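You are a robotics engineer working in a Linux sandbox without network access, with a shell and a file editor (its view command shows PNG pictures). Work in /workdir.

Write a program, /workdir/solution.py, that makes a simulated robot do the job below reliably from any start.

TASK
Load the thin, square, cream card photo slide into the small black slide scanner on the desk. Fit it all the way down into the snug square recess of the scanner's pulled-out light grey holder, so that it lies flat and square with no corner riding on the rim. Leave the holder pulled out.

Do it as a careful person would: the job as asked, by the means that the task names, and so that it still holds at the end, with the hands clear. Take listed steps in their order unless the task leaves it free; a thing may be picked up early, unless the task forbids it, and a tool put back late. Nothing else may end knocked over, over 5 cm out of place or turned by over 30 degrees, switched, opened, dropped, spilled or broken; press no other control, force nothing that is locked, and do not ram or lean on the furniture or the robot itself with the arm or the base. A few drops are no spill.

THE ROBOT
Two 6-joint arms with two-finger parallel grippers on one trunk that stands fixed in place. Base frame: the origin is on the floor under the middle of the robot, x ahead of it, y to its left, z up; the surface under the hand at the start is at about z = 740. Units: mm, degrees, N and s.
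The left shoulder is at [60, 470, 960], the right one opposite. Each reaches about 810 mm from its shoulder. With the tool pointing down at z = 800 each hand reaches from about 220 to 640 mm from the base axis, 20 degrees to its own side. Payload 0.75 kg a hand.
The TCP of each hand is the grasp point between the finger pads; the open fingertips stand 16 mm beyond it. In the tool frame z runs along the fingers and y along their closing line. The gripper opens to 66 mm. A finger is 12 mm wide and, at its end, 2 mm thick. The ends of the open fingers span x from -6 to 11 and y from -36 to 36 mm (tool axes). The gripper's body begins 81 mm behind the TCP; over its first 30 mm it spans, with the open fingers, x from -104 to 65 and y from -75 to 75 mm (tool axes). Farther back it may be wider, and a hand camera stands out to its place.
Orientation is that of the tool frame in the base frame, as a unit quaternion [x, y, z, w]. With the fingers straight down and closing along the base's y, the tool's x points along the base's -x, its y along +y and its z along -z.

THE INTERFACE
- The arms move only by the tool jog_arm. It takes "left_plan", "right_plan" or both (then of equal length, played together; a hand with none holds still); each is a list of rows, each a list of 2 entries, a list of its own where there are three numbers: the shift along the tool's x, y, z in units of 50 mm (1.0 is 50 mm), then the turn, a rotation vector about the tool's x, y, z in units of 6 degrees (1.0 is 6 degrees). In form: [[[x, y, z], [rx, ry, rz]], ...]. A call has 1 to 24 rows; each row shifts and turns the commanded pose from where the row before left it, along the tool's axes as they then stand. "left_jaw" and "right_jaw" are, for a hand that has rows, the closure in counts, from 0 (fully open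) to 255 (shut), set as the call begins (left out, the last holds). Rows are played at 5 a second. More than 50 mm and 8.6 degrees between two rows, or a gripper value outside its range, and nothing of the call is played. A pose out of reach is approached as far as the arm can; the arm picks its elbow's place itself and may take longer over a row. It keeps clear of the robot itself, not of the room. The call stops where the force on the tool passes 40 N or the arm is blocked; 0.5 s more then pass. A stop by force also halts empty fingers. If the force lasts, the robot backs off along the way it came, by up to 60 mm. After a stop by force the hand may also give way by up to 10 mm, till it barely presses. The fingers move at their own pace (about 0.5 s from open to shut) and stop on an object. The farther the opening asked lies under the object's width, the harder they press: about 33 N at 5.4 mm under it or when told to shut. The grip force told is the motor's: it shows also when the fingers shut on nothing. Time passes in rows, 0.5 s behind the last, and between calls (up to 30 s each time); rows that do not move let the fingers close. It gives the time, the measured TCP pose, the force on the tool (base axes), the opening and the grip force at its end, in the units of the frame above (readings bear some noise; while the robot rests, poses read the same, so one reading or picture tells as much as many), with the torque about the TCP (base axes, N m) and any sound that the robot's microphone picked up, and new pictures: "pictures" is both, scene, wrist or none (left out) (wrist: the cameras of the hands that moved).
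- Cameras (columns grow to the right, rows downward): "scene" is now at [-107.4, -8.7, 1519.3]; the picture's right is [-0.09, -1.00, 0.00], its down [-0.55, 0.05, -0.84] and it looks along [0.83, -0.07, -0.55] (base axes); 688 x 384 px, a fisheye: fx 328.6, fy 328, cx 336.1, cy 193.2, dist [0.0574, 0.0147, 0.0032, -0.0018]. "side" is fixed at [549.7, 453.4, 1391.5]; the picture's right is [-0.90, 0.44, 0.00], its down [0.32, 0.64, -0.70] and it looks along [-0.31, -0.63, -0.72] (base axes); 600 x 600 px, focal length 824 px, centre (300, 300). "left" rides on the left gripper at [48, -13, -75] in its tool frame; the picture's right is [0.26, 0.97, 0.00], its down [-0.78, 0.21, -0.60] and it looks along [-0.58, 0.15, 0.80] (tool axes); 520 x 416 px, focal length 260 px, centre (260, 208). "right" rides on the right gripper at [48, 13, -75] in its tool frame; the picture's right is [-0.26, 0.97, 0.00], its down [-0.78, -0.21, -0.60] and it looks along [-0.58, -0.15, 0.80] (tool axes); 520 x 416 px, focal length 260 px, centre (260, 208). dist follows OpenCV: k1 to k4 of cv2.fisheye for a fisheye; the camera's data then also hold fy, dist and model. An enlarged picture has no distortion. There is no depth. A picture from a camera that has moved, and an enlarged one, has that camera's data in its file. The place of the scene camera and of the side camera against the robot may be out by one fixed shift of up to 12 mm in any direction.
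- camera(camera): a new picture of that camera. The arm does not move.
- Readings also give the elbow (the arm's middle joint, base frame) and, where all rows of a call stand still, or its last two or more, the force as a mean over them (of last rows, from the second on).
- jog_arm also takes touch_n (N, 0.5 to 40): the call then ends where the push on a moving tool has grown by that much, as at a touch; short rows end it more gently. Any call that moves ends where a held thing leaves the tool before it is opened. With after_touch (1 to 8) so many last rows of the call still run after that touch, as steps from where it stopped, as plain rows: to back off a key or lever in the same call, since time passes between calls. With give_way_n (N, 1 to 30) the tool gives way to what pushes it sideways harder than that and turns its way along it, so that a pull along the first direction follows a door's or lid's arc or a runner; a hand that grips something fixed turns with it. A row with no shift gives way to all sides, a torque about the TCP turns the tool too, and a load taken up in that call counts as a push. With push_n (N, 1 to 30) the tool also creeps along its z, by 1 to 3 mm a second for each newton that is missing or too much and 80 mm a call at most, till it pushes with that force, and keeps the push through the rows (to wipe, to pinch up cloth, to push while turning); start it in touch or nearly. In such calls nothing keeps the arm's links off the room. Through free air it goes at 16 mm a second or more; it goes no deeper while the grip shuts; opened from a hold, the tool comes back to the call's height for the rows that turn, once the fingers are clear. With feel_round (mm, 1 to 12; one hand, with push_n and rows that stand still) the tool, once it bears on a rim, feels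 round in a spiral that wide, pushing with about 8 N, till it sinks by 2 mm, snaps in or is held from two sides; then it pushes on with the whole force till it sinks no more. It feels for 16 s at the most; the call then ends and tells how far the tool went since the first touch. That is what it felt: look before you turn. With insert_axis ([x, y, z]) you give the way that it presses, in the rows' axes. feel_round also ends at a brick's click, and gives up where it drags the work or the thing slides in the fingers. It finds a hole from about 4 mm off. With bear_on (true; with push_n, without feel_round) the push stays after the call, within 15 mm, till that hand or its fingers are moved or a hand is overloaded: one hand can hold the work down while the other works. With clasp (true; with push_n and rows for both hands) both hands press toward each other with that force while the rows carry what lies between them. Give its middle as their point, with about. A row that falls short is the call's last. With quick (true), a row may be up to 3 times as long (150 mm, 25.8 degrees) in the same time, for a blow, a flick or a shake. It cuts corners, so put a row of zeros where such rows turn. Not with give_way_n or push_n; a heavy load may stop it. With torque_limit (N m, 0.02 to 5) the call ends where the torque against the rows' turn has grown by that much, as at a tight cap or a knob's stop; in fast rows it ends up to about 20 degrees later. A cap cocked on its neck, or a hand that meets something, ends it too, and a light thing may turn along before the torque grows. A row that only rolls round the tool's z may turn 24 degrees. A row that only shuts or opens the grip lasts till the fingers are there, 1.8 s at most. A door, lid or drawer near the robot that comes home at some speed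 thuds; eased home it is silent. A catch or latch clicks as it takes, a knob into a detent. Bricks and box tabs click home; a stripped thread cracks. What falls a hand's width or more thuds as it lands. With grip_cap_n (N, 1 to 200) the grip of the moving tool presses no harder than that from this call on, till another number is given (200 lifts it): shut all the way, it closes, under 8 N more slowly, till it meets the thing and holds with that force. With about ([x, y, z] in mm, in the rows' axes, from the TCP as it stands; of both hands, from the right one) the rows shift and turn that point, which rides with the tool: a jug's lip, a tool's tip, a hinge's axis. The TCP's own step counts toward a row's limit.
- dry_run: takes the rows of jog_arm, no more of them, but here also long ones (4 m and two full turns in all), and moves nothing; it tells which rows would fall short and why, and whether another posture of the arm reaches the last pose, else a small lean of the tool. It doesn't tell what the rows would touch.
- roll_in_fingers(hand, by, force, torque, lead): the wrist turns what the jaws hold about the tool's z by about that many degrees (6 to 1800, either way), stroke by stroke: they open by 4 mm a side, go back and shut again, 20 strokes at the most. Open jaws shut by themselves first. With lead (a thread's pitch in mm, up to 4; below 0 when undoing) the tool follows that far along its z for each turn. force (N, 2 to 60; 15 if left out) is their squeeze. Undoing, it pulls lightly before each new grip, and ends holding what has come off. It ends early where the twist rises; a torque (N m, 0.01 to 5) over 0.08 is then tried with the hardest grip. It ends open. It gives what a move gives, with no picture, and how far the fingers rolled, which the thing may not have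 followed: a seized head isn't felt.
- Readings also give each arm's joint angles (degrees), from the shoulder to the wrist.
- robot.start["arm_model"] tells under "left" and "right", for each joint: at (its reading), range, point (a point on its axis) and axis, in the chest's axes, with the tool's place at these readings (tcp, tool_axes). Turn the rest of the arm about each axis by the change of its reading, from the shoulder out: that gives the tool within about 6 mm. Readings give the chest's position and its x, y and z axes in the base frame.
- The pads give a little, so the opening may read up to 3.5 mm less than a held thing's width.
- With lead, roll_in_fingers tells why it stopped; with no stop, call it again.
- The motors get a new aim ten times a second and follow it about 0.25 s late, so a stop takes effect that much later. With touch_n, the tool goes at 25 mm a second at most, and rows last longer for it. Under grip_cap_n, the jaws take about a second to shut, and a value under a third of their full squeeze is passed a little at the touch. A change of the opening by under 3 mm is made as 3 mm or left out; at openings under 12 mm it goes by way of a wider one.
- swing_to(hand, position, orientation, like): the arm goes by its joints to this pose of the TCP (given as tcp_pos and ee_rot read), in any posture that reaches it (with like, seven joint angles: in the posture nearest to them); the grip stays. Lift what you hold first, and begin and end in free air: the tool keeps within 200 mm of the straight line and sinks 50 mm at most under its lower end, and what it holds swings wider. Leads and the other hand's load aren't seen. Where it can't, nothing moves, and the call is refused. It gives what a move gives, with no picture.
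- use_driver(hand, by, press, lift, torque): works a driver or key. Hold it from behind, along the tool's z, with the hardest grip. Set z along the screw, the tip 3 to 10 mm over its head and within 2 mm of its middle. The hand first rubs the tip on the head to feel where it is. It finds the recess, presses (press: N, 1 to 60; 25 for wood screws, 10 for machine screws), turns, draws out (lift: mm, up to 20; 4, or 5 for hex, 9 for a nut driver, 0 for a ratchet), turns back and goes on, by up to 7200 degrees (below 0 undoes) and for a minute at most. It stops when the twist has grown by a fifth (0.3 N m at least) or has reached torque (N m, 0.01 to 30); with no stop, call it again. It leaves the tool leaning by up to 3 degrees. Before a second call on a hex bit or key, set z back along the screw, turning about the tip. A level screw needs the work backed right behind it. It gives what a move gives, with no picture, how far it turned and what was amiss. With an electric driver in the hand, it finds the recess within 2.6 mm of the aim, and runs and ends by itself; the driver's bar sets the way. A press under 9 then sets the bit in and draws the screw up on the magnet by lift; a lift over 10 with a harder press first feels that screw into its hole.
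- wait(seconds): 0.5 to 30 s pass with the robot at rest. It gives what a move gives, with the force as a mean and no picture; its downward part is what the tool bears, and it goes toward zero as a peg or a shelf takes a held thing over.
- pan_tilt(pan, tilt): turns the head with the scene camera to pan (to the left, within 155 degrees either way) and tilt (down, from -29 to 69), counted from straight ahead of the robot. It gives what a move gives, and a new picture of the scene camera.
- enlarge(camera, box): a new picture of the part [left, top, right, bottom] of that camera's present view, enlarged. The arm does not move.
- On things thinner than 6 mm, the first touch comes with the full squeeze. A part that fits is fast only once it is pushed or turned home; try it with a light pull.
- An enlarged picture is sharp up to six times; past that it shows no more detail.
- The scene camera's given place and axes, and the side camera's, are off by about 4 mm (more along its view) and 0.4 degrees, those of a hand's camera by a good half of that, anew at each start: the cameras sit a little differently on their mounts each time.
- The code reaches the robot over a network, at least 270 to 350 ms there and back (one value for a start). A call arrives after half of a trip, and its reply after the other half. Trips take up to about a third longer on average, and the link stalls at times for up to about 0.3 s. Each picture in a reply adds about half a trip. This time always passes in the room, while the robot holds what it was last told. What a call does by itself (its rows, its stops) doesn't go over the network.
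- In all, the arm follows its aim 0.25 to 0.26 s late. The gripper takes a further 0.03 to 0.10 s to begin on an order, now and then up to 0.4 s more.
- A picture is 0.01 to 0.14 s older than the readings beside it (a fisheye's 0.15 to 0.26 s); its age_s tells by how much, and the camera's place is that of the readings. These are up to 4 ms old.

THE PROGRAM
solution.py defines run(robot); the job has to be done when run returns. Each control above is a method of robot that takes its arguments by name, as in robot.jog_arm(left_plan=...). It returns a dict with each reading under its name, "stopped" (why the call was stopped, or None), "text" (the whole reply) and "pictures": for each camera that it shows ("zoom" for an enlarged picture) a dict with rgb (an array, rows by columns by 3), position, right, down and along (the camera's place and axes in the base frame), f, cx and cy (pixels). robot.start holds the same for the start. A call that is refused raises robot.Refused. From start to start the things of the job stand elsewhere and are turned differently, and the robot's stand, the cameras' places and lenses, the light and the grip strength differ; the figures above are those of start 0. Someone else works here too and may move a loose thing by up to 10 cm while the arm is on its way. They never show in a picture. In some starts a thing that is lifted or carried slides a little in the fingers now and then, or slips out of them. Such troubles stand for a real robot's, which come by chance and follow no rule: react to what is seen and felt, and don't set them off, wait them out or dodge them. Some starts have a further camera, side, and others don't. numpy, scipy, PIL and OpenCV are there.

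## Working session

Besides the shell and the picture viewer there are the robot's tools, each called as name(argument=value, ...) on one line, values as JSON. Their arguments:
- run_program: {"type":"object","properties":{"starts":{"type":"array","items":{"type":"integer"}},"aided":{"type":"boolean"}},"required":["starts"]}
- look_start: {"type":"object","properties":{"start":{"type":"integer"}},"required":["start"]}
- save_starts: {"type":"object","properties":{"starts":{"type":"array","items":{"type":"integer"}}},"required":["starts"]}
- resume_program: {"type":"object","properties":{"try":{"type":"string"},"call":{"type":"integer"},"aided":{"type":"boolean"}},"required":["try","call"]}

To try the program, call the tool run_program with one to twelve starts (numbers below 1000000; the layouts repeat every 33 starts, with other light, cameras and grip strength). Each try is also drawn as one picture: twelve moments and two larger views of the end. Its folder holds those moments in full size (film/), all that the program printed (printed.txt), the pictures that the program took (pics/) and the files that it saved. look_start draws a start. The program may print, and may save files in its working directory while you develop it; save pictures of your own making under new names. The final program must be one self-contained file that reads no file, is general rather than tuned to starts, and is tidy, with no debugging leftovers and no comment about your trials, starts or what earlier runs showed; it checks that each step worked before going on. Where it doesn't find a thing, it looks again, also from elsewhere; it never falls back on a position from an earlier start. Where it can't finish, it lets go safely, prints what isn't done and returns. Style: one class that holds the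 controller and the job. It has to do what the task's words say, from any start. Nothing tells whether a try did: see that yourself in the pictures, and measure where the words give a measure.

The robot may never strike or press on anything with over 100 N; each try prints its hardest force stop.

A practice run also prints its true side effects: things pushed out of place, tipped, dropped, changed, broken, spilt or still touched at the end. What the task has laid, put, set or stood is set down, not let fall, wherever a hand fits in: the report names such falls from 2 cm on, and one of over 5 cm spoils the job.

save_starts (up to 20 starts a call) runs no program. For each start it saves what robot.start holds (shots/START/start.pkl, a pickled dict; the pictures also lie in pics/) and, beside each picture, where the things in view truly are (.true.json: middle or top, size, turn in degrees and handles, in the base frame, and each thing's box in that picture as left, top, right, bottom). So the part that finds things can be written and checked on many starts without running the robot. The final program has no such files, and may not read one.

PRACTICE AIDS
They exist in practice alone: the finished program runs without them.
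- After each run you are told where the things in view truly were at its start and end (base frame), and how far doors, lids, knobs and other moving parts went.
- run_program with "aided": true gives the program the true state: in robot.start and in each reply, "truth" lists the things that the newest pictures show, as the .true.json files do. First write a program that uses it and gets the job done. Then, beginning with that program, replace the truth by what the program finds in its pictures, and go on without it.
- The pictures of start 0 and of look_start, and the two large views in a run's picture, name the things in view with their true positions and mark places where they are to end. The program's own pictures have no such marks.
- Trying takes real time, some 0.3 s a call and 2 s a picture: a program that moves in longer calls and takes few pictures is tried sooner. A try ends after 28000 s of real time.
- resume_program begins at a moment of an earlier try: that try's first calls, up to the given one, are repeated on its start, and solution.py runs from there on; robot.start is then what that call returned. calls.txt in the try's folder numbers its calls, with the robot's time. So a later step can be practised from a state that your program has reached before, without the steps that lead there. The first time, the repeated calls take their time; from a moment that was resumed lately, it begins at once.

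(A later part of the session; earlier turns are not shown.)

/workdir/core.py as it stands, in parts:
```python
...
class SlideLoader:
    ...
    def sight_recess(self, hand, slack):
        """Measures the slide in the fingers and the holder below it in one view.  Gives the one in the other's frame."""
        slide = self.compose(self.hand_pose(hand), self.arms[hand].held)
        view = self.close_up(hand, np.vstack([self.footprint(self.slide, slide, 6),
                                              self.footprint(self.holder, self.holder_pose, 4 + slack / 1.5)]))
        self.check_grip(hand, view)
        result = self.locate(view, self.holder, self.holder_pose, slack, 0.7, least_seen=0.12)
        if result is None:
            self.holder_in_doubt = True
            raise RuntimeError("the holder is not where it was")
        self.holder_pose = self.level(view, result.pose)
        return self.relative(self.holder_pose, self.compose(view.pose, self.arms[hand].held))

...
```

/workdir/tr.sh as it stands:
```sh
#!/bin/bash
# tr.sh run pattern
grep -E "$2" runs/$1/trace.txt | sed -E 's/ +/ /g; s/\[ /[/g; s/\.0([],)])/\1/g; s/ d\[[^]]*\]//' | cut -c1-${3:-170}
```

run_program(starts=[184,183,193,149,159], aided=true)

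```text
start 184: the program ran to its end; ended at 177 s after 111 calls; force stops 0; side effects: none; picture: runs/040_start184/film.png
truly, at the start (base frame, mm): beach slide middle [455.0, -200.0, 741.0], turned -49.0 degrees; slide scanner holder well top [430.0, 50.0, 762.0], turned -90.0 degrees; slide scanner scan button middle [520.0, 20.0, 851.0], slid to -0.0 (shut 0.0, open 3.0); slide scanner power button middle [520.0, 80.0, 851.0], slid to -0.0 (shut 0.0, open 3.0); slide scanner holder middle [412.0, 50.0, 764.0], slid to 85.0 (shut 0.0, open 85.0); slide scanner middle [525.0, 50.0, 795.0], turned -90.0 degrees; wireless memory key middle [474.0, 250.0, 747.0], turned -90.0 degrees
truly, at the end (base frame, mm): beach slide middle [430.0, 51.0, 765.0], turned 0.0 degrees; slide scanner holder well top [430.0, 50.0, 762.0], turned -90.0 degrees; wireless memory key middle [474.0, 250.0, 747.0], turned -90.0 degrees; slide scanner power button middle [520.0, 80.0, 851.0], slid to -0.0 (shut 0.0, open 3.0); slide scanner holder middle [412.0, 50.0, 764.0], slid to 85.0 (shut 0.0, open 85.0); slide scanner scan button middle [520.0, 20.0, 851.0], slid to -0.0 (shut 0.0, open 3.0); slide scanner middle [525.0, 50.0, 795.0], turned -90.0 degrees; slide scanner cord middle [661.0, 141.0, 784.0]
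truly, parts that move: slide scanner scan button slides from 0 (shut) to 3 (open) mm: -0 at the start, -0 to -0 on the way, -0 at the end; slide scanner power button slides from 0 (shut) to 3 (open) mm: -0 at the start, -0 to -0 on the way, -0 at the end; slide scanner holder slides from 0 (shut) to 85 (open) mm: 85 at the start, 85 to 85 on the way, 85 at the end
Trouble: the slide is no longer where it was
Trouble: not lined up on purpose
The slide lies flat and square in the recess.

start 183: the program ran to its end; ended at 182 s after 112 calls; force stops 0; side effects: none; picture: runs/040_start183/film.png
truly, at the start (base frame, mm): beach slide middle [287.0, -208.0, 741.0], turned 96.0 degrees; slide scanner holder well top [430.0, 50.0, 762.0], turned -90.0 degrees; slide scanner power button middle [520.0, 80.0, 851.0], slid to -0.0 (shut 0.0, open 3.0); slide scanner scan button middle [520.0, 20.0, 851.0], slid to -0.0 (shut 0.0, open 3.0); slide scanner holder middle [412.0, 50.0, 764.0], slid to 85.0 (shut 0.0, open 85.0); wireless memory key middle [380.0, 100.0, 747.0], turned -90.0 degrees; slide scanner middle [525.0, 50.0, 795.0], turned -90.0 degrees; slide scanner cord middle [661.0, 141.0, 784.0]
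truly, at the end (base frame, mm): beach slide middle [430.0, 50.0, 765.0], turned 90.0 degrees; slide scanner holder well top [430.0, 50.0, 762.0], turned -90.0 degrees; slide scanner power button middle [520.0, 80.0, 851.0], slid to -0.0 (shut 0.0, open 3.0); wireless memory key middle [380.0, 100.0, 747.0], turned -90.0 degrees; slide scanner holder middle [412.0, 50.0, 764.0], slid to 85.0 (shut 0.0, open 85.0); slide scanner scan button middle [520.0, 20.0, 851.0], slid to -0.0 (shut 0.0, open 3.0); slide scanner middle [525.0, 50.0, 795.0], turned -90.0 degrees; slide scanner cord middle [661.0, 141.0, 784.0]
truly, parts that move: slide scanner power button slides from 0 (shut) to 3 (open) mm: -0 at the start, -0 to -0 on the way, -0 at the end; slide scanner scan button slides from 0 (shut) to 3 (open) mm: -0 at the start, -0 to -0 on the way, -0 at the end; slide scanner holder slides from 0 (shut) to 85 (open) mm: 85 at the start, 85 to 85 on the way, 85 at the end
Trouble: the slide is no longer where it was
Trouble: stopped in row 5 (right hand): the held thing left the tool; the commanded pose is now the measured one
Trouble: not lined up on purpose
The slide lies flat and square in the recess.

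start 193: the program ran to its end; ended at 156 s after 98 calls; force stops 0; side effects: none; picture: runs/040_start193/film.png
truly, at the start (base frame, mm): beach slide middle [304.0, -133.0, 741.0], turned 90.0 degrees; slide scanner holder well top [430.0, 50.0, 762.0], turned -90.0 degrees; slide scanner power button middle [520.0, 80.0, 851.0], slid to -0.0 (shut 0.0, open 3.0); slide scanner scan button middle [520.0, 20.0, 851.0], slid to -0.0 (shut 0.0, open 3.0); slide scanner holder middle [412.0, 50.0, 764.0], slid to 85.0 (shut 0.0, open 85.0); slide scanner middle [525.0, 50.0, 795.0], turned -90.0 degrees; wireless memory key middle [380.0, 329.0, 747.0], turned -90.0 degrees; slide scanner cord middle [661.0, 142.0, 784.0]
truly, at the end (base frame, mm): beach slide middle [431.0, 51.0, 765.0], turned 91.0 degrees; slide scanner holder well top [430.0, 50.0, 762.0], turned -90.0 degrees; wireless memory key middle [380.0, 329.0, 747.0], turned -90.0 degrees; slide scanner power button middle [520.0, 80.0, 851.0], slid to -0.0 (shut 0.0, open 3.0); slide scanner holder middle [412.0, 51.0, 764.0], slid to 85.0 (shut 0.0, open 85.0); slide scanner scan button middle [520.0, 20.0, 851.0], slid to -0.0 (shut 0.0, open 3.0); slide scanner middle [525.0, 50.0, 795.0], turned -90.0 degrees; slide scanner cord middle [661.0, 141.0, 784.0]
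truly, parts that move: slide scanner power button slides from 0 (shut) to 3 (open) mm: -0 at the start, -0 to -0 on the way, -0 at the end; slide scanner scan button slides from 0 (shut) to 3 (open) mm: -0 at the start, -0 to -0 on the way, -0 at the end; slide scanner holder slides from 0 (shut) to 85 (open) mm: 85 at the start, 85 to 85 on the way, 85 at the end
Trouble: not lined up on purpose
The slide lies flat and square in the recess.

start 149: the program ran to its end; ended at 160 s after 101 calls; force stops 0; side effects: none; picture: runs/040_start149/film.png
truly, at the start (base frame, mm): beach slide middle [256.0, 57.0, 741.0], turned 118.0 degrees; slide scanner holder well top [269.0, 339.0, 762.0], turned -45.0 degrees; slide scanner power button middle [311.0, 424.0, 851.0], slid to -0.0 (shut 0.0, open 3.0); slide scanner scan button middle [354.0, 382.0, 851.0], slid to -0.0 (shut 0.0, open 3.0); slide scanner middle [336.0, 407.0, 795.0], turned -45.0 degrees; slide scanner cord middle [367.0, 567.0, 784.0]; slide scanner holder middle [256.0, 327.0, 764.0], slid to 85.0 (shut 0.0, open 85.0); slide scanner plug middle [368.0, 651.0, 753.0], turned -45.0 degrees
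truly, at the end (base frame, mm): beach slide middle [266.0, 341.0, 765.0], turned 135.0 degrees; slide scanner holder well top [266.0, 342.0, 762.0], turned -47.0 degrees; slide scanner scan button middle [352.0, 382.0, 851.0], slid to -0.0 (shut 0.0, open 3.0); slide scanner power button middle [311.0, 425.0, 851.0], slid to -0.0 (shut 0.0, open 3.0); slide scanner middle [335.0, 407.0, 795.0], turned -47.0 degrees; slide scanner holder middle [253.0, 329.0, 764.0], slid to 85.0 (shut 0.0, open 85.0); slide scanner cord middle [368.0, 566.0, 784.0]; slide scanner plug middle [368.0, 650.0, 753.0], turned -45.0 degrees
truly, parts that move: slide scanner power button slides from 0 (shut) to 3 (open) mm: -0 at the start, -0 to -0 on the way, -0 at the end; slide scanner scan button slides from 0 (shut) to 3 (open) mm: -0 at the start, -0 to -0 on the way, -0 at the end; slide scanner holder slides from 0 (shut) to 85 (open) mm: 85 at the start, 84.9 to 85 on the way, 85 at the end
Trouble: not lined up on purpose
The slide lies flat and square in the recess.

start 159: the program ran to its end; ended at 169 s after 100 calls; force stops 0; side effects: none; picture: runs/040_start159/film.png
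truly, at the start (base frame, mm): beach slide middle [229.0, 51.0, 741.0], turned -91.0 degrees; slide scanner holder well top [269.0, 339.0, 762.0], turned -45.0 degrees; slide scanner scan button middle [354.0, 382.0, 851.0], slid to -0.0 (shut 0.0, open 3.0); slide scanner power button middle [311.0, 424.0, 851.0], slid to -0.0 (shut 0.0, open 3.0); slide scanner middle [336.0, 407.0, 795.0], turned -45.0 degrees; slide scanner holder middle [256.0, 327.0, 764.0], slid to 85.0 (shut 0.0, open 85.0); slide scanner cord middle [367.0, 567.0, 784.0]; slide scanner plug middle [368.0, 651.0, 753.0], turned -45.0 degrees
truly, at the end (base frame, mm): beach slide middle [267.0, 338.0, 765.0], turned -46.0 degrees; slide scanner holder well top [269.0, 339.0, 762.0], turned -45.0 degrees; slide scanner scan button middle [354.0, 382.0, 851.0], slid to -0.0 (shut 0.0, open 3.0); slide scanner power button middle [311.0, 424.0, 851.0], slid to -0.0 (shut 0.0, open 3.0); slide scanner middle [336.0, 407.0, 795.0], turned -45.0 degrees; slide scanner holder middle [256.0, 327.0, 764.0], slid to 85.0 (shut 0.0, open 85.0); slide scanner cord middle [367.0, 567.0, 784.0]
truly, parts that move: slide scanner scan button slides from 0 (shut) to 3 (open) mm: -0 at the start, -0 to -0 on the way, -0 at the end; slide scanner power button slides from 0 (shut) to 3 (open) mm: -0 at the start, -0 to -0 on the way, -0 at the end; slide scanner holder slides from 0 (shut) to 85 (open) mm: 85 at the start, 85 to 85 on the way, 85 at the end
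Trouble: the slide is no longer where it was
Trouble: stopped in row 14 (left hand): the held thing left the tool; the commanded pose is now the measured one
Trouble: not lined up on purpose
Trouble: stopped in row 5 (left hand): the held thing left the tool; the commanded pose is now the measured one
The slide lies flat and square in the recess.
```

```bash
cd /workdir && for s in 184 183 149; do echo == $s; ./tr.sh 040_start$s 'OFF|TROUBLE' 110 | sed -E 's/F \[[^]]*\]//'; done; python3 - <<'E'
s=open('/workdir/core.py').read()
a='"""Measures the slide in the fingers and the holder below it in one view.  Gives the one in the other\'s frame."""'
assert a in s
s=s.replace(a,'"""Measures the held slide and the holder below it in one view.  Gives the one in the other\'s frame."""')
open('/workdir/core.py','w').write(s)
E
```

```text
== 184
 27.7 TROUBLE RuntimeError('the slide is no longer where it was') ['step', 'fetch', 'close_in'] ([386, -211, 7
 94.8 OF F [11.68, -19, -5.42] ([385, 50, 779], 0, 2, [777, 781])
 97.8 OF F [-14.36, 17.43, 2.02] ([424, 54, 776], 0, 1, [774, 778])
 100.4 OF F [-14.7, 18.76, 2.39] ([432, 51, 772], 1, 2, [769, 774])
 102.6 OF F [4.26, -6.75, 4.25] ([429, 51, 767], 0, 1, [765, 769])
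 105.0 OF F [1.9, -1.59, -7.65] ([430, 50, 776], 0, 2, [774, 778])
 107.2 OF F [-12.86, 16.99, 2.49] ([429, 50, 772], 0, 1, [769, 774])
 109.4 OF F [3.05, -4.43, 4.94] ([429, 50, 767], 0, 1, [765, 769])
 109.4 TROUBLE RuntimeError('not lined up on purpose') ['step', 'fetch', 'load', 'let_go'] ([429, 50, 767], 0,
 150.9 OF F [11.85, -18.98, -5.26] ([385, 46, 781], 0, 2, [779, 783])
 153.7 OF F [-14.07, 17.76, 2.34] ([421, 52, 778], 0, 2, [776, 780])
 156.3 OF F [-14.96, 18.06, 2.33] ([429, 50, 773], 0, 2, [770, 775])
 158.5 OF F [-14.76, 17.78, 2.38] ([431, 51, 768], 0, 1, [766, 770])
 160.9 OF F [14.27, -16.34, -6.92] ([431, 51, 776], 0, 1, [774, 778])
 163.1 OF F [4.64, -4.97, 4.86] ([430, 51, 772], 0, 2, [770, 774])
== 183
 31.2 TROUBLE RuntimeError('the slide is no longer where it was') ['step', 'fetch', 'close_in'] ([256, -271, 7
 63.6 TROUBLE RuntimeError('stopped in row 5 (right hand): the held thing left the tool; the commanded pose is
 97.0 OF F [10.09, -17.84, -5.91] ([387, 49, 779], 90, 1, [777, 781])
 99.9 OF F [-12, 15.84, 2.27] ([424, 47, 779], 90, 1, [777, 780])
 102.6 OF F [-0.56, -1.08, 4.09] ([432, 47, 775], 90, 1, [773, 778])
 105.0 OF F [2.28, -2.05, 4.65] ([430, 50, 769], 90, 1, [767, 772])
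 107.3 OF F [13.04, -16.38, -7.36] ([430, 49, 776], 90, 2, [773, 778])
 109.6 OF F [2.48, -2.93, 4.6] ([429, 50, 770], 90, 2, [768, 772])
 111.8 OF F [-1.5, 2.17, 5.49] ([428, 51, 766], 90, 1, [763, 768])
 111.8 TROUBLE RuntimeError('not lined up on purpose') ['step', 'fetch', 'load', 'let_go'] ([428, 51, 766], 90
 154.5 OF F [10.53, -17.5, -5.61] ([384, 51, 781], 90, 1, [779, 783])
 157.6 OF F [-12.09, 15.98, 2.62] ([424, 48, 778], 89, 1, [776, 780])
 160.1 OF F [-10.77, 13.58, 2.88] ([431, 50, 774], 90, 1, [772, 776])
 162.4 OF F [2.92, -2.92, 4.92] ([429, 50, 769], 90, 1, [767, 771])
 164.8 OF F [13.79, -18.14, -5.86] ([429, 50, 775], 90, 2, [773, 777])
 167.1 OF F [-12.49, 16.04, 2.65] ([430, 50, 771], 90, 1, [769, 773])
== 149
 76.7 OF F [6.57, -7.81, -8.8] ([259, 330, 778], 135, 3, [776, 781])
 78.7 OF F [3.95, -5.73, -8.79] ([260, 334, 779], 135, 2, [776, 782])
 81.2 OF F [-6.92, 5.29, 5.5] ([268, 338, 774], 136, 3, [771, 777])
 83.5 OF F [1.99, -3.9, 4.07] ([266, 339, 770], 135, 2, [768, 773])
 85.7 OF F [5.85, -6.44, -9.08] ([266, 340, 775], 135, 2, [773, 778])
 87.9 OF F [-7.11, 4.9, 5.48] ([271, 338, 771], 135, 2, [769, 774])
 90.1 OF F [8.12, -5.25, -9.89] ([266, 339, 775], 135, 2, [772, 777])
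 92.2 OF F [0.71, -2.55, 7.11] ([269, 340, 770], 135, 2, [768, 772])
 94.4 OF F [-1.19, -0.84, 7.8] ([268, 341, 766], 135, 2, [764, 768])
 94.4 TROUBLE RuntimeError('not lined up on purpose') ['step', 'fetch', 'load', 'let_go'] ([268, 341, 766], 13
 137.7 OF F [6.26, -8.27, -9.31] ([254, 321, 780], 135, 3, [777, 783])
 140.1 OF F [6.82, -8.45, -7.85] ([262, 337, 777], 135, 2, [775, 780])
 142.7 OF F [-7.29, 4.64, 5.67] ([271, 341, 773], 135, 1, [771, 775])
 145.1 OF F [2.52, -1.27, 6.8] ([267, 340, 770], 135, 1, [768, 772])
```

View /workdir/runs/040_start184/film.png

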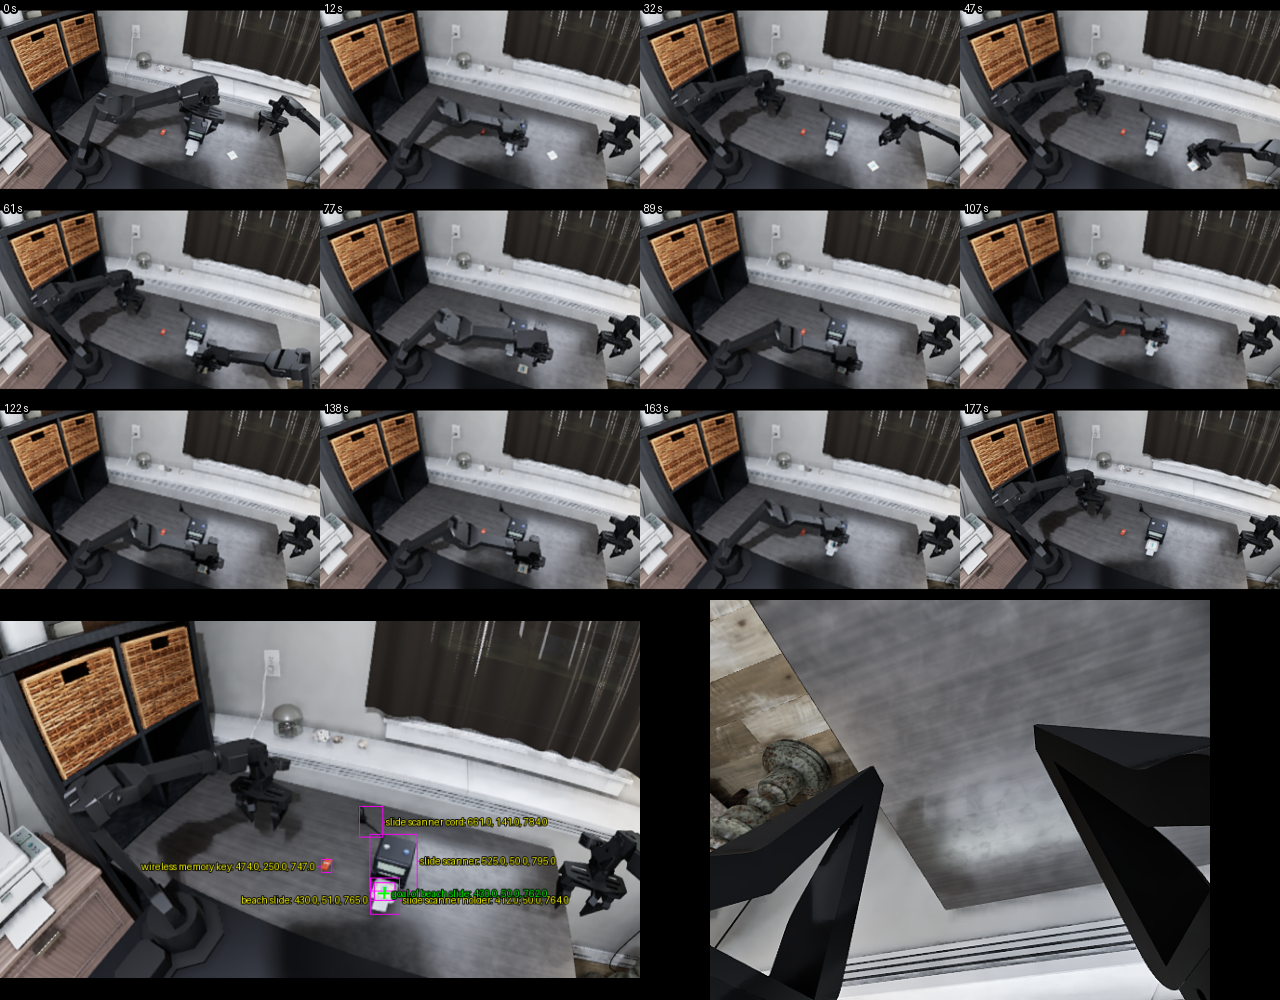

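```bash
cd /workdir && cp core.py solution.py && cp core.py core_v5.py && python3 -c "import ast;ast.parse(open('solution.py').read())" && grep -nE 'truth|open\(|pickle' solution.py; awk 'length>120' solution.py | wc -l
```

```text
0
```

run_program(starts=[200,201,202,203,204,205,206,207,208,209,210])

```text
start 200: the program ran to its end; ended at 103 s after 62 calls; force stops 0; side effects: none; picture: runs/041_start200/film.png
truly, at the start (base frame, mm): beach slide middle [233.0, -129.0, 741.0], turned -126.0 degrees; slide scanner holder well top [380.0, 100.0, 762.0], turned -90.0 degrees; slide scanner power button middle [470.0, 130.0, 851.0], slid to -0.0 (shut 0.0, open 3.0); slide scanner scan button middle [470.0, 70.0, 851.0], slid to -0.0 (shut 0.0, open 3.0); slide scanner holder middle [362.0, 100.0, 764.0], slid to 85.0 (shut 0.0, open 85.0); slide scanner middle [475.0, 100.0, 795.0], turned -90.0 degrees; wireless memory key middle [330.0, 198.0, 747.0], turned -90.0 degrees; slide scanner cord middle [611.0, 192.0, 784.0]; slide scanner plug middle [670.0, 250.0, 753.0], turned -90.0 degrees
truly, at the end (base frame, mm): beach slide middle [380.0, 100.0, 765.0], turned -90.0 degrees; slide scanner holder well top [380.0, 100.0, 762.0], turned -90.0 degrees; wireless memory key middle [330.0, 198.0, 747.0], turned -90.0 degrees; slide scanner power button middle [470.0, 130.0, 851.0], slid to -0.0 (shut 0.0, open 3.0); slide scanner scan button middle [470.0, 70.0, 851.0], slid to -0.0 (shut 0.0, open 3.0); slide scanner holder middle [362.0, 100.0, 764.0], slid to 85.0 (shut 0.0, open 85.0); slide scanner middle [475.0, 100.0, 795.0], turned -90.0 degrees; slide scanner cord middle [611.0, 191.0, 784.0]; slide scanner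 plug middle [670.0, 250.0, 753.0], turned -90.0 degrees
truly, parts that move: slide scanner power button slides from 0 (shut) to 3 (open) mm: -0 at the start, -0 to -0 on the way, -0 at the end; slide scanner scan button slides from 0 (shut) to 3 (open) mm: -0 at the start, -0 to -0 on the way, -0 at the end; slide scanner holder slides from 0 (shut) to 85 (open) mm: 85 at the start, 85 to 85 on the way, 85 at the end
The slide lies flat and square in the recess.

start 201: the program ran to its end; ended at 104 s after 62 calls; force stops 0; side effects: none; picture: runs/041_start201/film.png
truly, at the start (base frame, mm): beach slide middle [323.0, -167.0, 741.0], turned -166.0 degrees; slide scanner holder well top [480.0, 100.0, 762.0], turned -90.0 degrees; slide scanner holder middle [462.0, 100.0, 764.0], slid to 85.0 (shut 0.0, open 85.0); slide scanner scan button middle [570.0, 70.0, 851.0], slid to -0.0 (shut 0.0, open 3.0); slide scanner power button middle [570.0, 130.0, 851.0], slid to -0.0 (shut 0.0, open 3.0); slide scanner middle [575.0, 100.0, 795.0], turned -90.0 degrees; wireless memory key middle [253.0, 300.0, 747.0], turned -90.0 degrees
truly, at the end (base frame, mm): beach slide middle [481.0, 99.0, 765.0], turned 180.0 degrees; slide scanner holder well top [480.0, 100.0, 762.0], turned -90.0 degrees; wireless memory key middle [253.0, 300.0, 747.0], turned -90.0 degrees; slide scanner power button middle [570.0, 130.0, 851.0], slid to -0.0 (shut 0.0, open 3.0); slide scanner holder middle [462.0, 100.0, 764.0], slid to 85.0 (shut 0.0, open 85.0); slide scanner scan button middle [570.0, 70.0, 851.0], slid to -0.0 (shut 0.0, open 3.0); slide scanner middle [575.0, 100.0, 795.0], turned -90.0 degrees
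truly, parts that move: slide scanner holder slides from 0 (shut) to 85 (open) mm: 85 at the start, 85 to 85 on the way, 85 at the end; slide scanner scan button slides from 0 (shut) to 3 (open) mm: -0 at the start, -0 to -0 on the way, -0 at the end; slide scanner power button slides from 0 (shut) to 3 (open) mm: -0 at the start, -0 to -0 on the way, -0 at the end
The slide lies flat and square in the recess.

start 202: the program ran to its end; ended at 132 s after 80 calls; force stops 0; side effects: none; picture: runs/041_start202/film.png
truly, at the start (base frame, mm): beach slide middle [340.0, -150.0, 741.0], turned -167.0 degrees; slide scanner holder well top [430.0, 50.0, 762.0], turned -90.0 degrees; slide scanner power button middle [520.0, 80.0, 851.0], slid to -0.0 (shut 0.0, open 3.0); slide scanner scan button middle [520.0, 20.0, 851.0], slid to -0.0 (shut 0.0, open 3.0); slide scanner holder middle [412.0, 50.0, 764.0], slid to 85.0 (shut 0.0, open 85.0); slide scanner middle [525.0, 50.0, 795.0], turned -90.0 degrees; wireless memory key middle [223.0, 250.0, 747.0], turned -90.0 degrees; slide scanner cord middle [661.0, 142.0, 784.0]
truly, at the end (base frame, mm): beach slide middle [430.0, 49.0, 765.0], turned 180.0 degrees; slide scanner holder well top [430.0, 50.0, 762.0], turned -90.0 degrees; wireless memory key middle [223.0, 250.0, 747.0], turned -90.0 degrees; slide scanner power button middle [520.0, 80.0, 851.0], slid to -0.0 (shut 0.0, open 3.0); slide scanner holder middle [412.0, 50.0, 764.0], slid to 85.0 (shut 0.0, open 85.0); slide scanner scan button middle [520.0, 20.0, 851.0], slid to -0.0 (shut 0.0, open 3.0); slide scanner middle [525.0, 50.0, 795.0], turned -90.0 degrees; slide scanner cord middle [661.0, 142.0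, 784.0]
truly, parts that move: slide scanner power button slides from 0 (shut) to 3 (open) mm: -0 at the start, -0 to -0 on the way, -0 at the end; slide scanner scan button slides from 0 (shut) to 3 (open) mm: -0 at the start, -0 to -0 on the way, -0 at the end; slide scanner holder slides from 0 (shut) to 85 (open) mm: 85 at the start, 85 to 85 on the way, 85 at the end
Trouble: the slide is no longer where it was
Trouble: stopped in row 15 (right hand): the held thing left the tool; the commanded pose is now the measured one
The slide lies flat and square in the recess.

start 203: the program ran to its end; ended at 136 s after 76 calls; force stops 0; side effects: none; picture: runs/041_start203/film.png
truly, at the start (base frame, mm): beach slide middle [413.0, -6.0, 741.0], turned -97.0 degrees; slide scanner holder well top [480.0, 50.0, 762.0], turned -90.0 degrees; slide scanner power button middle [570.0, 80.0, 851.0], slid to -0.0 (shut 0.0, open 3.0); slide scanner holder middle [462.0, 50.0, 764.0], slid to 85.0 (shut 0.0, open 85.0); slide scanner scan button middle [570.0, 20.0, 851.0], slid to -0.0 (shut 0.0, open 3.0); wireless memory key middle [500.0, 250.0, 747.0], turned -90.0 degrees; slide scanner middle [575.0, 50.0, 795.0], turned -90.0 degrees
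truly, at the end (base frame, mm): beach slide middle [482.0, 48.0, 765.0], turned -89.0 degrees; slide scanner holder well top [481.0, 49.0, 762.0], turned -89.0 degrees; wireless memory key middle [500.0, 250.0, 747.0], turned -90.0 degrees; slide scanner power button middle [569.0, 80.0, 851.0], slid to -0.0 (shut 0.0, open 3.0); slide scanner holder middle [463.0, 49.0, 764.0], slid to 83.3 (shut 0.0, open 85.0); slide scanner scan button middle [570.0, 20.0, 851.0], slid to -0.0 (shut 0.0, open 3.0); slide scanner middle [575.0, 50.0, 795.0], turned -89.0 degrees
truly, parts that move: slide scanner power button slides from 0 (shut) to 3 (open) mm: -0 at the start, -0 to -0 on the way, -0 at the end; slide scanner holder slides from 0 (shut) to 85 (open) mm: 85 at the start, 83.3 to 85 on the way, 83.3 at the end; slide scanner scan button slides from 0 (shut) to 3 (open) mm: -0 at the start, -0 to -0 on the way, -0 at the end
The slide lies flat and square in the recess.

start 204: the program ran to its end; ended at 117 s after 71 calls; force stops 0; side effects: none; picture: runs/041_start204/film.png
truly, at the start (base frame, mm): beach slide middle [392.0, -122.0, 741.0], turned -40.0 degrees; slide scanner holder well top [480.0, 50.0, 762.0], turned -90.0 degrees; slide scanner holder middle [462.0, 50.0, 764.0], slid to 85.0 (shut 0.0, open 85.0); slide scanner power button middle [570.0, 80.0, 851.0], slid to -0.0 (shut 0.0, open 3.0); slide scanner scan button middle [570.0, 20.0, 851.0], slid to -0.0 (shut 0.0, open 3.0); wireless memory key middle [430.0, 159.0, 747.0], turned -90.0 degrees; slide scanner middle [575.0, 50.0, 795.0], turned -90.0 degrees; slide scanner cord middle [711.0, 141.0, 784.0]
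truly, at the end (base frame, mm): beach slide middle [479.0, 51.0, 765.0], turned 0.0 degrees; slide scanner holder well top [480.0, 50.0, 762.0], turned -90.0 degrees; wireless memory key middle [430.0, 159.0, 747.0], turned -90.0 degrees; slide scanner power button middle [570.0, 80.0, 851.0], slid to -0.0 (shut 0.0, open 3.0); slide scanner holder middle [462.0, 50.0, 764.0], slid to 85.0 (shut 0.0, open 85.0); slide scanner scan button middle [570.0, 20.0, 851.0], slid to -0.0 (shut 0.0, open 3.0); slide scanner middle [575.0, 50.0, 795.0], turned -90.0 degrees
truly, parts that move: slide scanner holder slides from 0 (shut) to 85 (open) mm: 85 at the start, 85 to 85 on the way, 85 at the end; slide scanner power button slides from 0 (shut) to 3 (open) mm: -0 at the start, -0 to -0 on the way, -0 at the end; slide scanner scan button slides from 0 (shut) to 3 (open) mm: -0 at the start, -0 to -0 on the way, -0 at the end
Trouble: the slide is no longer where it was
The slide lies flat and square in the recess.

start 205: the program ran to its end; ended at 103 s after 62 calls; force stops 0; side effects: none; picture: runs/041_start205/film.png
truly, at the start (base frame, mm): beach slide middle [460.0, -125.0, 741.0], turned 37.0 degrees; slide scanner holder well top [430.0, 100.0, 762.0], turned -90.0 degrees; slide scanner power button middle [520.0, 130.0, 851.0], slid to -0.0 (shut 0.0, open 3.0); slide scanner scan button middle [520.0, 70.0, 851.0], slid to -0.0 (shut 0.0, open 3.0); slide scanner holder middle [412.0, 100.0, 764.0], slid to 85.0 (shut 0.0, open 85.0); slide scanner middle [525.0, 100.0, 795.0], turned -90.0 degrees; wireless memory key middle [470.0, 300.0, 747.0], turned -90.0 degrees; slide scanner cord middle [661.0, 191.0, 784.0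]
truly, at the end (base frame, mm): beach slide middle [431.0, 101.0, 765.0], turned 0.0 degrees; slide scanner holder well top [431.0, 100.0, 762.0], turned -90.0 degrees; wireless memory key middle [470.0, 300.0, 747.0], turned -90.0 degrees; slide scanner power button middle [520.0, 130.0, 851.0], slid to -0.0 (shut 0.0, open 3.0); slide scanner holder middle [413.0, 100.0, 764.0], slid to 83.8 (shut 0.0, open 85.0); slide scanner scan button middle [520.0, 70.0, 851.0], slid to -0.0 (shut 0.0, open 3.0); slide scanner middle [525.0, 100.0, 795.0], turned -90.0 degrees; slide scanner cord middle [661.0, 191.0, 784.0]
truly, parts that move: slide scanner power button slides from 0 (shut) to 3 (open) mm: -0 at the start, -0 to -0 on the way, -0 at the end; slide scanner scan button slides from 0 (shut) to 3 (open) mm: -0 at the start, -0 to -0 on the way, -0 at the end; slide scanner holder slides from 0 (shut) to 85 (open) mm: 85 at the start, 83.8 to 85 on the way, 83.8 at the end
The slide lies flat and square in the recess.

start 206: the program ran to its end; ended at 130 s after 80 calls; force stops 0; side effects: none; picture: runs/041_start206/film.png
truly, at the start (base frame, mm): beach slide middle [286.0, -56.0, 741.0], turned -45.0 degrees; slide scanner holder well top [430.0, 100.0, 762.0], turned -90.0 degrees; slide scanner power button middle [520.0, 130.0, 851.0], slid to -0.0 (shut 0.0, open 3.0); slide scanner scan button middle [520.0, 70.0, 851.0], slid to -0.0 (shut 0.0, open 3.0); slide scanner holder middle [412.0, 100.0, 764.0], slid to 85.0 (shut 0.0, open 85.0); slide scanner middle [525.0, 100.0, 795.0], turned -90.0 degrees; wireless memory key middle [318.0, 300.0, 747.0], turned -90.0 degrees; slide scanner cord middle [661.0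, 192.0, 784.0]; slide scanner plug middle [720.0, 250.0, 753.0], turned -90.0 degrees
truly, at the end (base frame, mm): beach slide middle [431.0, 100.0, 765.0], turned -90.0 degrees; slide scanner holder well top [431.0, 100.0, 762.0], turned -90.0 degrees; wireless memory key middle [318.0, 300.0, 747.0], turned -90.0 degrees; slide scanner power button middle [520.0, 130.0, 851.0], slid to -0.0 (shut 0.0, open 3.0); slide scanner holder middle [412.0, 100.0, 764.0], slid to 84.5 (shut 0.0, open 85.0); slide scanner scan button middle [520.0, 70.0, 851.0], slid to -0.0 (shut 0.0, open 3.0); slide scanner middle [525.0, 100.0, 795.0], turned -90.0 degrees; slide scanner cord middle [661.0, 192.0, 784.0]
truly, parts that move: slide scanner power button slides from 0 (shut) to 3 (open) mm: -0 at the start, -0 to -0 on the way, -0 at the end; slide scanner scan button slides from 0 (shut) to 3 (open) mm: -0 at the start, -0 to -0 on the way, -0 at the end; slide scanner holder slides from 0 (shut) to 85 (open) mm: 85 at the start, 84.5 to 85 on the way, 84.5 at the end
Trouble: the slide is no longer where it was
The slide lies flat and square in the recess.

start 207: the program ran to its end; ended at 123 s after 72 calls; force stops 0; side effects: none; picture: runs/041_start207/film.png
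truly, at the start (base frame, mm): beach slide middle [238.0, -220.0, 741.0], turned 105.0 degrees; slide scanner holder well top [430.0, 50.0, 762.0], turned -90.0 degrees; slide scanner power button middle [520.0, 80.0, 851.0], slid to -0.0 (shut 0.0, open 3.0); slide scanner holder middle [412.0, 50.0, 764.0], slid to 85.0 (shut 0.0, open 85.0); slide scanner scan button middle [520.0, 20.0, 851.0], slid to -0.0 (shut 0.0, open 3.0); slide scanner middle [525.0, 50.0, 795.0], turned -90.0 degrees; wireless memory key middle [310.0, 250.0, 747.0], turned -90.0 degrees; slide scanner cord middle [661.0, 141.0, 784.0]
truly, at the end (base frame, mm): beach slide middle [431.0, 49.0, 765.0], turned 90.0 degrees; slide scanner holder well top [430.0, 49.0, 762.0], turned -90.0 degrees; wireless memory key middle [310.0, 250.0, 747.0], turned -90.0 degrees; slide scanner power button middle [520.0, 80.0, 851.0], slid to -0.0 (shut 0.0, open 3.0); slide scanner holder middle [412.0, 49.0, 764.0], slid to 84.7 (shut 0.0, open 85.0); slide scanner scan button middle [520.0, 20.0, 851.0], slid to -0.0 (shut 0.0, open 3.0); slide scanner middle [525.0, 50.0, 795.0], turned -90.0 degrees; slide scanner cord middle [661.0, 142.0, 784.0]
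truly, parts that move: slide scanner power button slides from 0 (shut) to 3 (open) mm: -0 at the start, -0 to -0 on the way, -0 at the end; slide scanner holder slides from 0 (shut) to 85 (open) mm: 85 at the start, 84.7 to 85 on the way, 84.7 at the end; slide scanner scan button slides from 0 (shut) to 3 (open) mm: -0 at the start, -0 to -0 on the way, -0 at the end
Trouble: the slide is no longer where it was
The slide lies flat and square in the recess.

start 208: the program ran to its end; ended at 176 s after 100 calls; force stops 0; side effects: none; picture: runs/041_start208/film.png
truly, at the start (base frame, mm): beach slide middle [327.0, -97.0, 741.0], turned 145.0 degrees; slide scanner holder well top [430.0, 100.0, 762.0], turned -90.0 degrees; slide scanner power button middle [520.0, 130.0, 851.0], slid to -0.0 (shut 0.0, open 3.0); slide scanner scan button middle [520.0, 70.0, 851.0], slid to -0.0 (shut 0.0, open 3.0); slide scanner holder middle [412.0, 100.0, 764.0], slid to 85.0 (shut 0.0, open 85.0); slide scanner middle [525.0, 100.0, 795.0], turned -90.0 degrees; wireless memory key middle [270.0, 300.0, 747.0], turned -90.0 degrees; slide scanner cord middle [661.0, 191.0, 784.0]; slide scanner plug middle [720.0, 250.0, 753.0], turned -90.0 degrees
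truly, at the end (base frame, mm): beach slide middle [429.0, 101.0, 765.0], turned 180.0 degrees; slide scanner holder well top [431.0, 100.0, 762.0], turned -90.0 degrees; wireless memory key middle [270.0, 300.0, 747.0], turned -90.0 degrees; slide scanner power button middle [520.0, 130.0, 851.0], slid to -0.0 (shut 0.0, open 3.0); slide scanner holder middle [412.0, 100.0, 764.0], slid to 84.5 (shut 0.0, open 85.0); slide scanner scan button middle [520.0, 70.0, 851.0], slid to -0.0 (shut 0.0, open 3.0); slide scanner middle [525.0, 100.0, 795.0], turned -90.0 degrees; slide scanner cord middle [661.0, 192.0, 784.0]
truly, parts that move: slide scanner power button slides from 0 (shut) to 3 (open) mm: -0 at the start, -0 to -0 on the way, -0 at the end; slide scanner scan button slides from 0 (shut) to 3 (open) mm: -0 at the start, -0 to -0 on the way, -0 at the end; slide scanner holder slides from 0 (shut) to 85 (open) mm: 85 at the start, 84.5 to 85 on the way, 84.5 at the end
Trouble: stopped in row 4 (right hand): the held thing left the tool; the commanded pose is now the measured one
Trouble: stopped in row 15 (left hand): the held thing left the tool; the commanded pose is now the measured one
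The slide lies flat and square in the recess.

start 209: the program ran to its end; ended at 60 s after 38 calls; force stops 0; side effects: none; picture: runs/041_start209/film.png
truly, at the start (base frame, mm): beach slide middle [280.0, 22.0, 741.0], turned -106.0 degrees; slide scanner holder well top [430.0, 100.0, 762.0], turned -90.0 degrees; slide scanner scan button middle [520.0, 70.0, 851.0], slid to -0.0 (shut 0.0, open 3.0); slide scanner power button middle [520.0, 130.0, 851.0], slid to -0.0 (shut 0.0, open 3.0); slide scanner holder middle [412.0, 100.0, 764.0], slid to 85.0 (shut 0.0, open 85.0); slide scanner middle [525.0, 100.0, 795.0], turned -90.0 degrees; wireless memory key middle [347.0, 300.0, 747.0], turned -90.0 degrees; slide scanner cord middle [661.0, 192.0, 784.0]
truly, at the end (base frame, mm): beach slide middle [430.0, 101.0, 765.0], turned -90.0 degrees; slide scanner holder well top [430.0, 101.0, 762.0], turned -90.0 degrees; wireless memory key middle [347.0, 300.0, 747.0], turned -90.0 degrees; slide scanner power button middle [520.0, 130.0, 851.0], slid to -0.0 (shut 0.0, open 3.0); slide scanner holder middle [412.0, 101.0, 764.0], slid to 84.9 (shut 0.0, open 85.0); slide scanner scan button middle [519.0, 70.0, 851.0], slid to -0.0 (shut 0.0, open 3.0); slide scanner middle [525.0, 100.0, 795.0], turned -90.0 degrees; slide scanner cord middle [660.0, 191.0, 784.0]
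truly, parts that move: slide scanner scan button slides from 0 (shut) to 3 (open) mm: -0 at the start, -0 to -0 on the way, -0 at the end; slide scanner power button slides from 0 (shut) to 3 (open) mm: -0 at the start, -0 to -0 on the way, -0 at the end; slide scanner holder slides from 0 (shut) to 85 (open) mm: 85 at the start, 84.9 to 85 on the way, 84.9 at the end
The slide lies flat and square in the recess.

start 210: the program ran to its end; ended at 63 s after 39 calls; force stops 0; side effects: none; picture: runs/041_start210/film.png
truly, at the start (base frame, mm): beach slide middle [264.0, -21.0, 741.0], turned 119.0 degrees; slide scanner holder well top [430.0, 50.0, 762.0], turned -90.0 degrees; slide scanner power button middle [520.0, 80.0, 851.0], slid to -0.0 (shut 0.0, open 3.0); slide scanner scan button middle [520.0, 20.0, 851.0], slid to -0.0 (shut 0.0, open 3.0); slide scanner holder middle [412.0, 50.0, 764.0], slid to 85.0 (shut 0.0, open 85.0); wireless memory key middle [250.0, 250.0, 747.0], turned -90.0 degrees; slide scanner middle [525.0, 50.0, 795.0], turned -90.0 degrees; slide scanner cord middle [661.0, 141.0, 784.0]
truly, at the end (base frame, mm): beach slide middle [432.0, 50.0, 765.0], turned 90.0 degrees; slide scanner holder well top [431.0, 50.0, 762.0], turned -90.0 degrees; wireless memory key middle [250.0, 250.0, 747.0], turned -90.0 degrees; slide scanner power button middle [520.0, 80.0, 851.0], slid to -0.0 (shut 0.0, open 3.0); slide scanner holder middle [413.0, 50.0, 764.0], slid to 84.5 (shut 0.0, open 85.0); slide scanner middle [525.0, 50.0, 795.0], turned -90.0 degrees; slide scanner scan button middle [520.0, 20.0, 851.0], slid to -0.0 (shut 0.0, open 3.0); slide scanner cord middle [661.0, 141.0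, 784.0]
truly, parts that move: slide scanner power button slides from 0 (shut) to 3 (open) mm: -0 at the start, -0 to -0 on the way, -0 at the end; slide scanner scan button slides from 0 (shut) to 3 (open) mm: -0 at the start, -0 to -0 on the way, -0 at the end; slide scanner holder slides from 0 (shut) to 85 (open) mm: 85 at the start, 84.5 to 85 on the way, 84.5 at the end
The slide lies flat and square in the recess.
```

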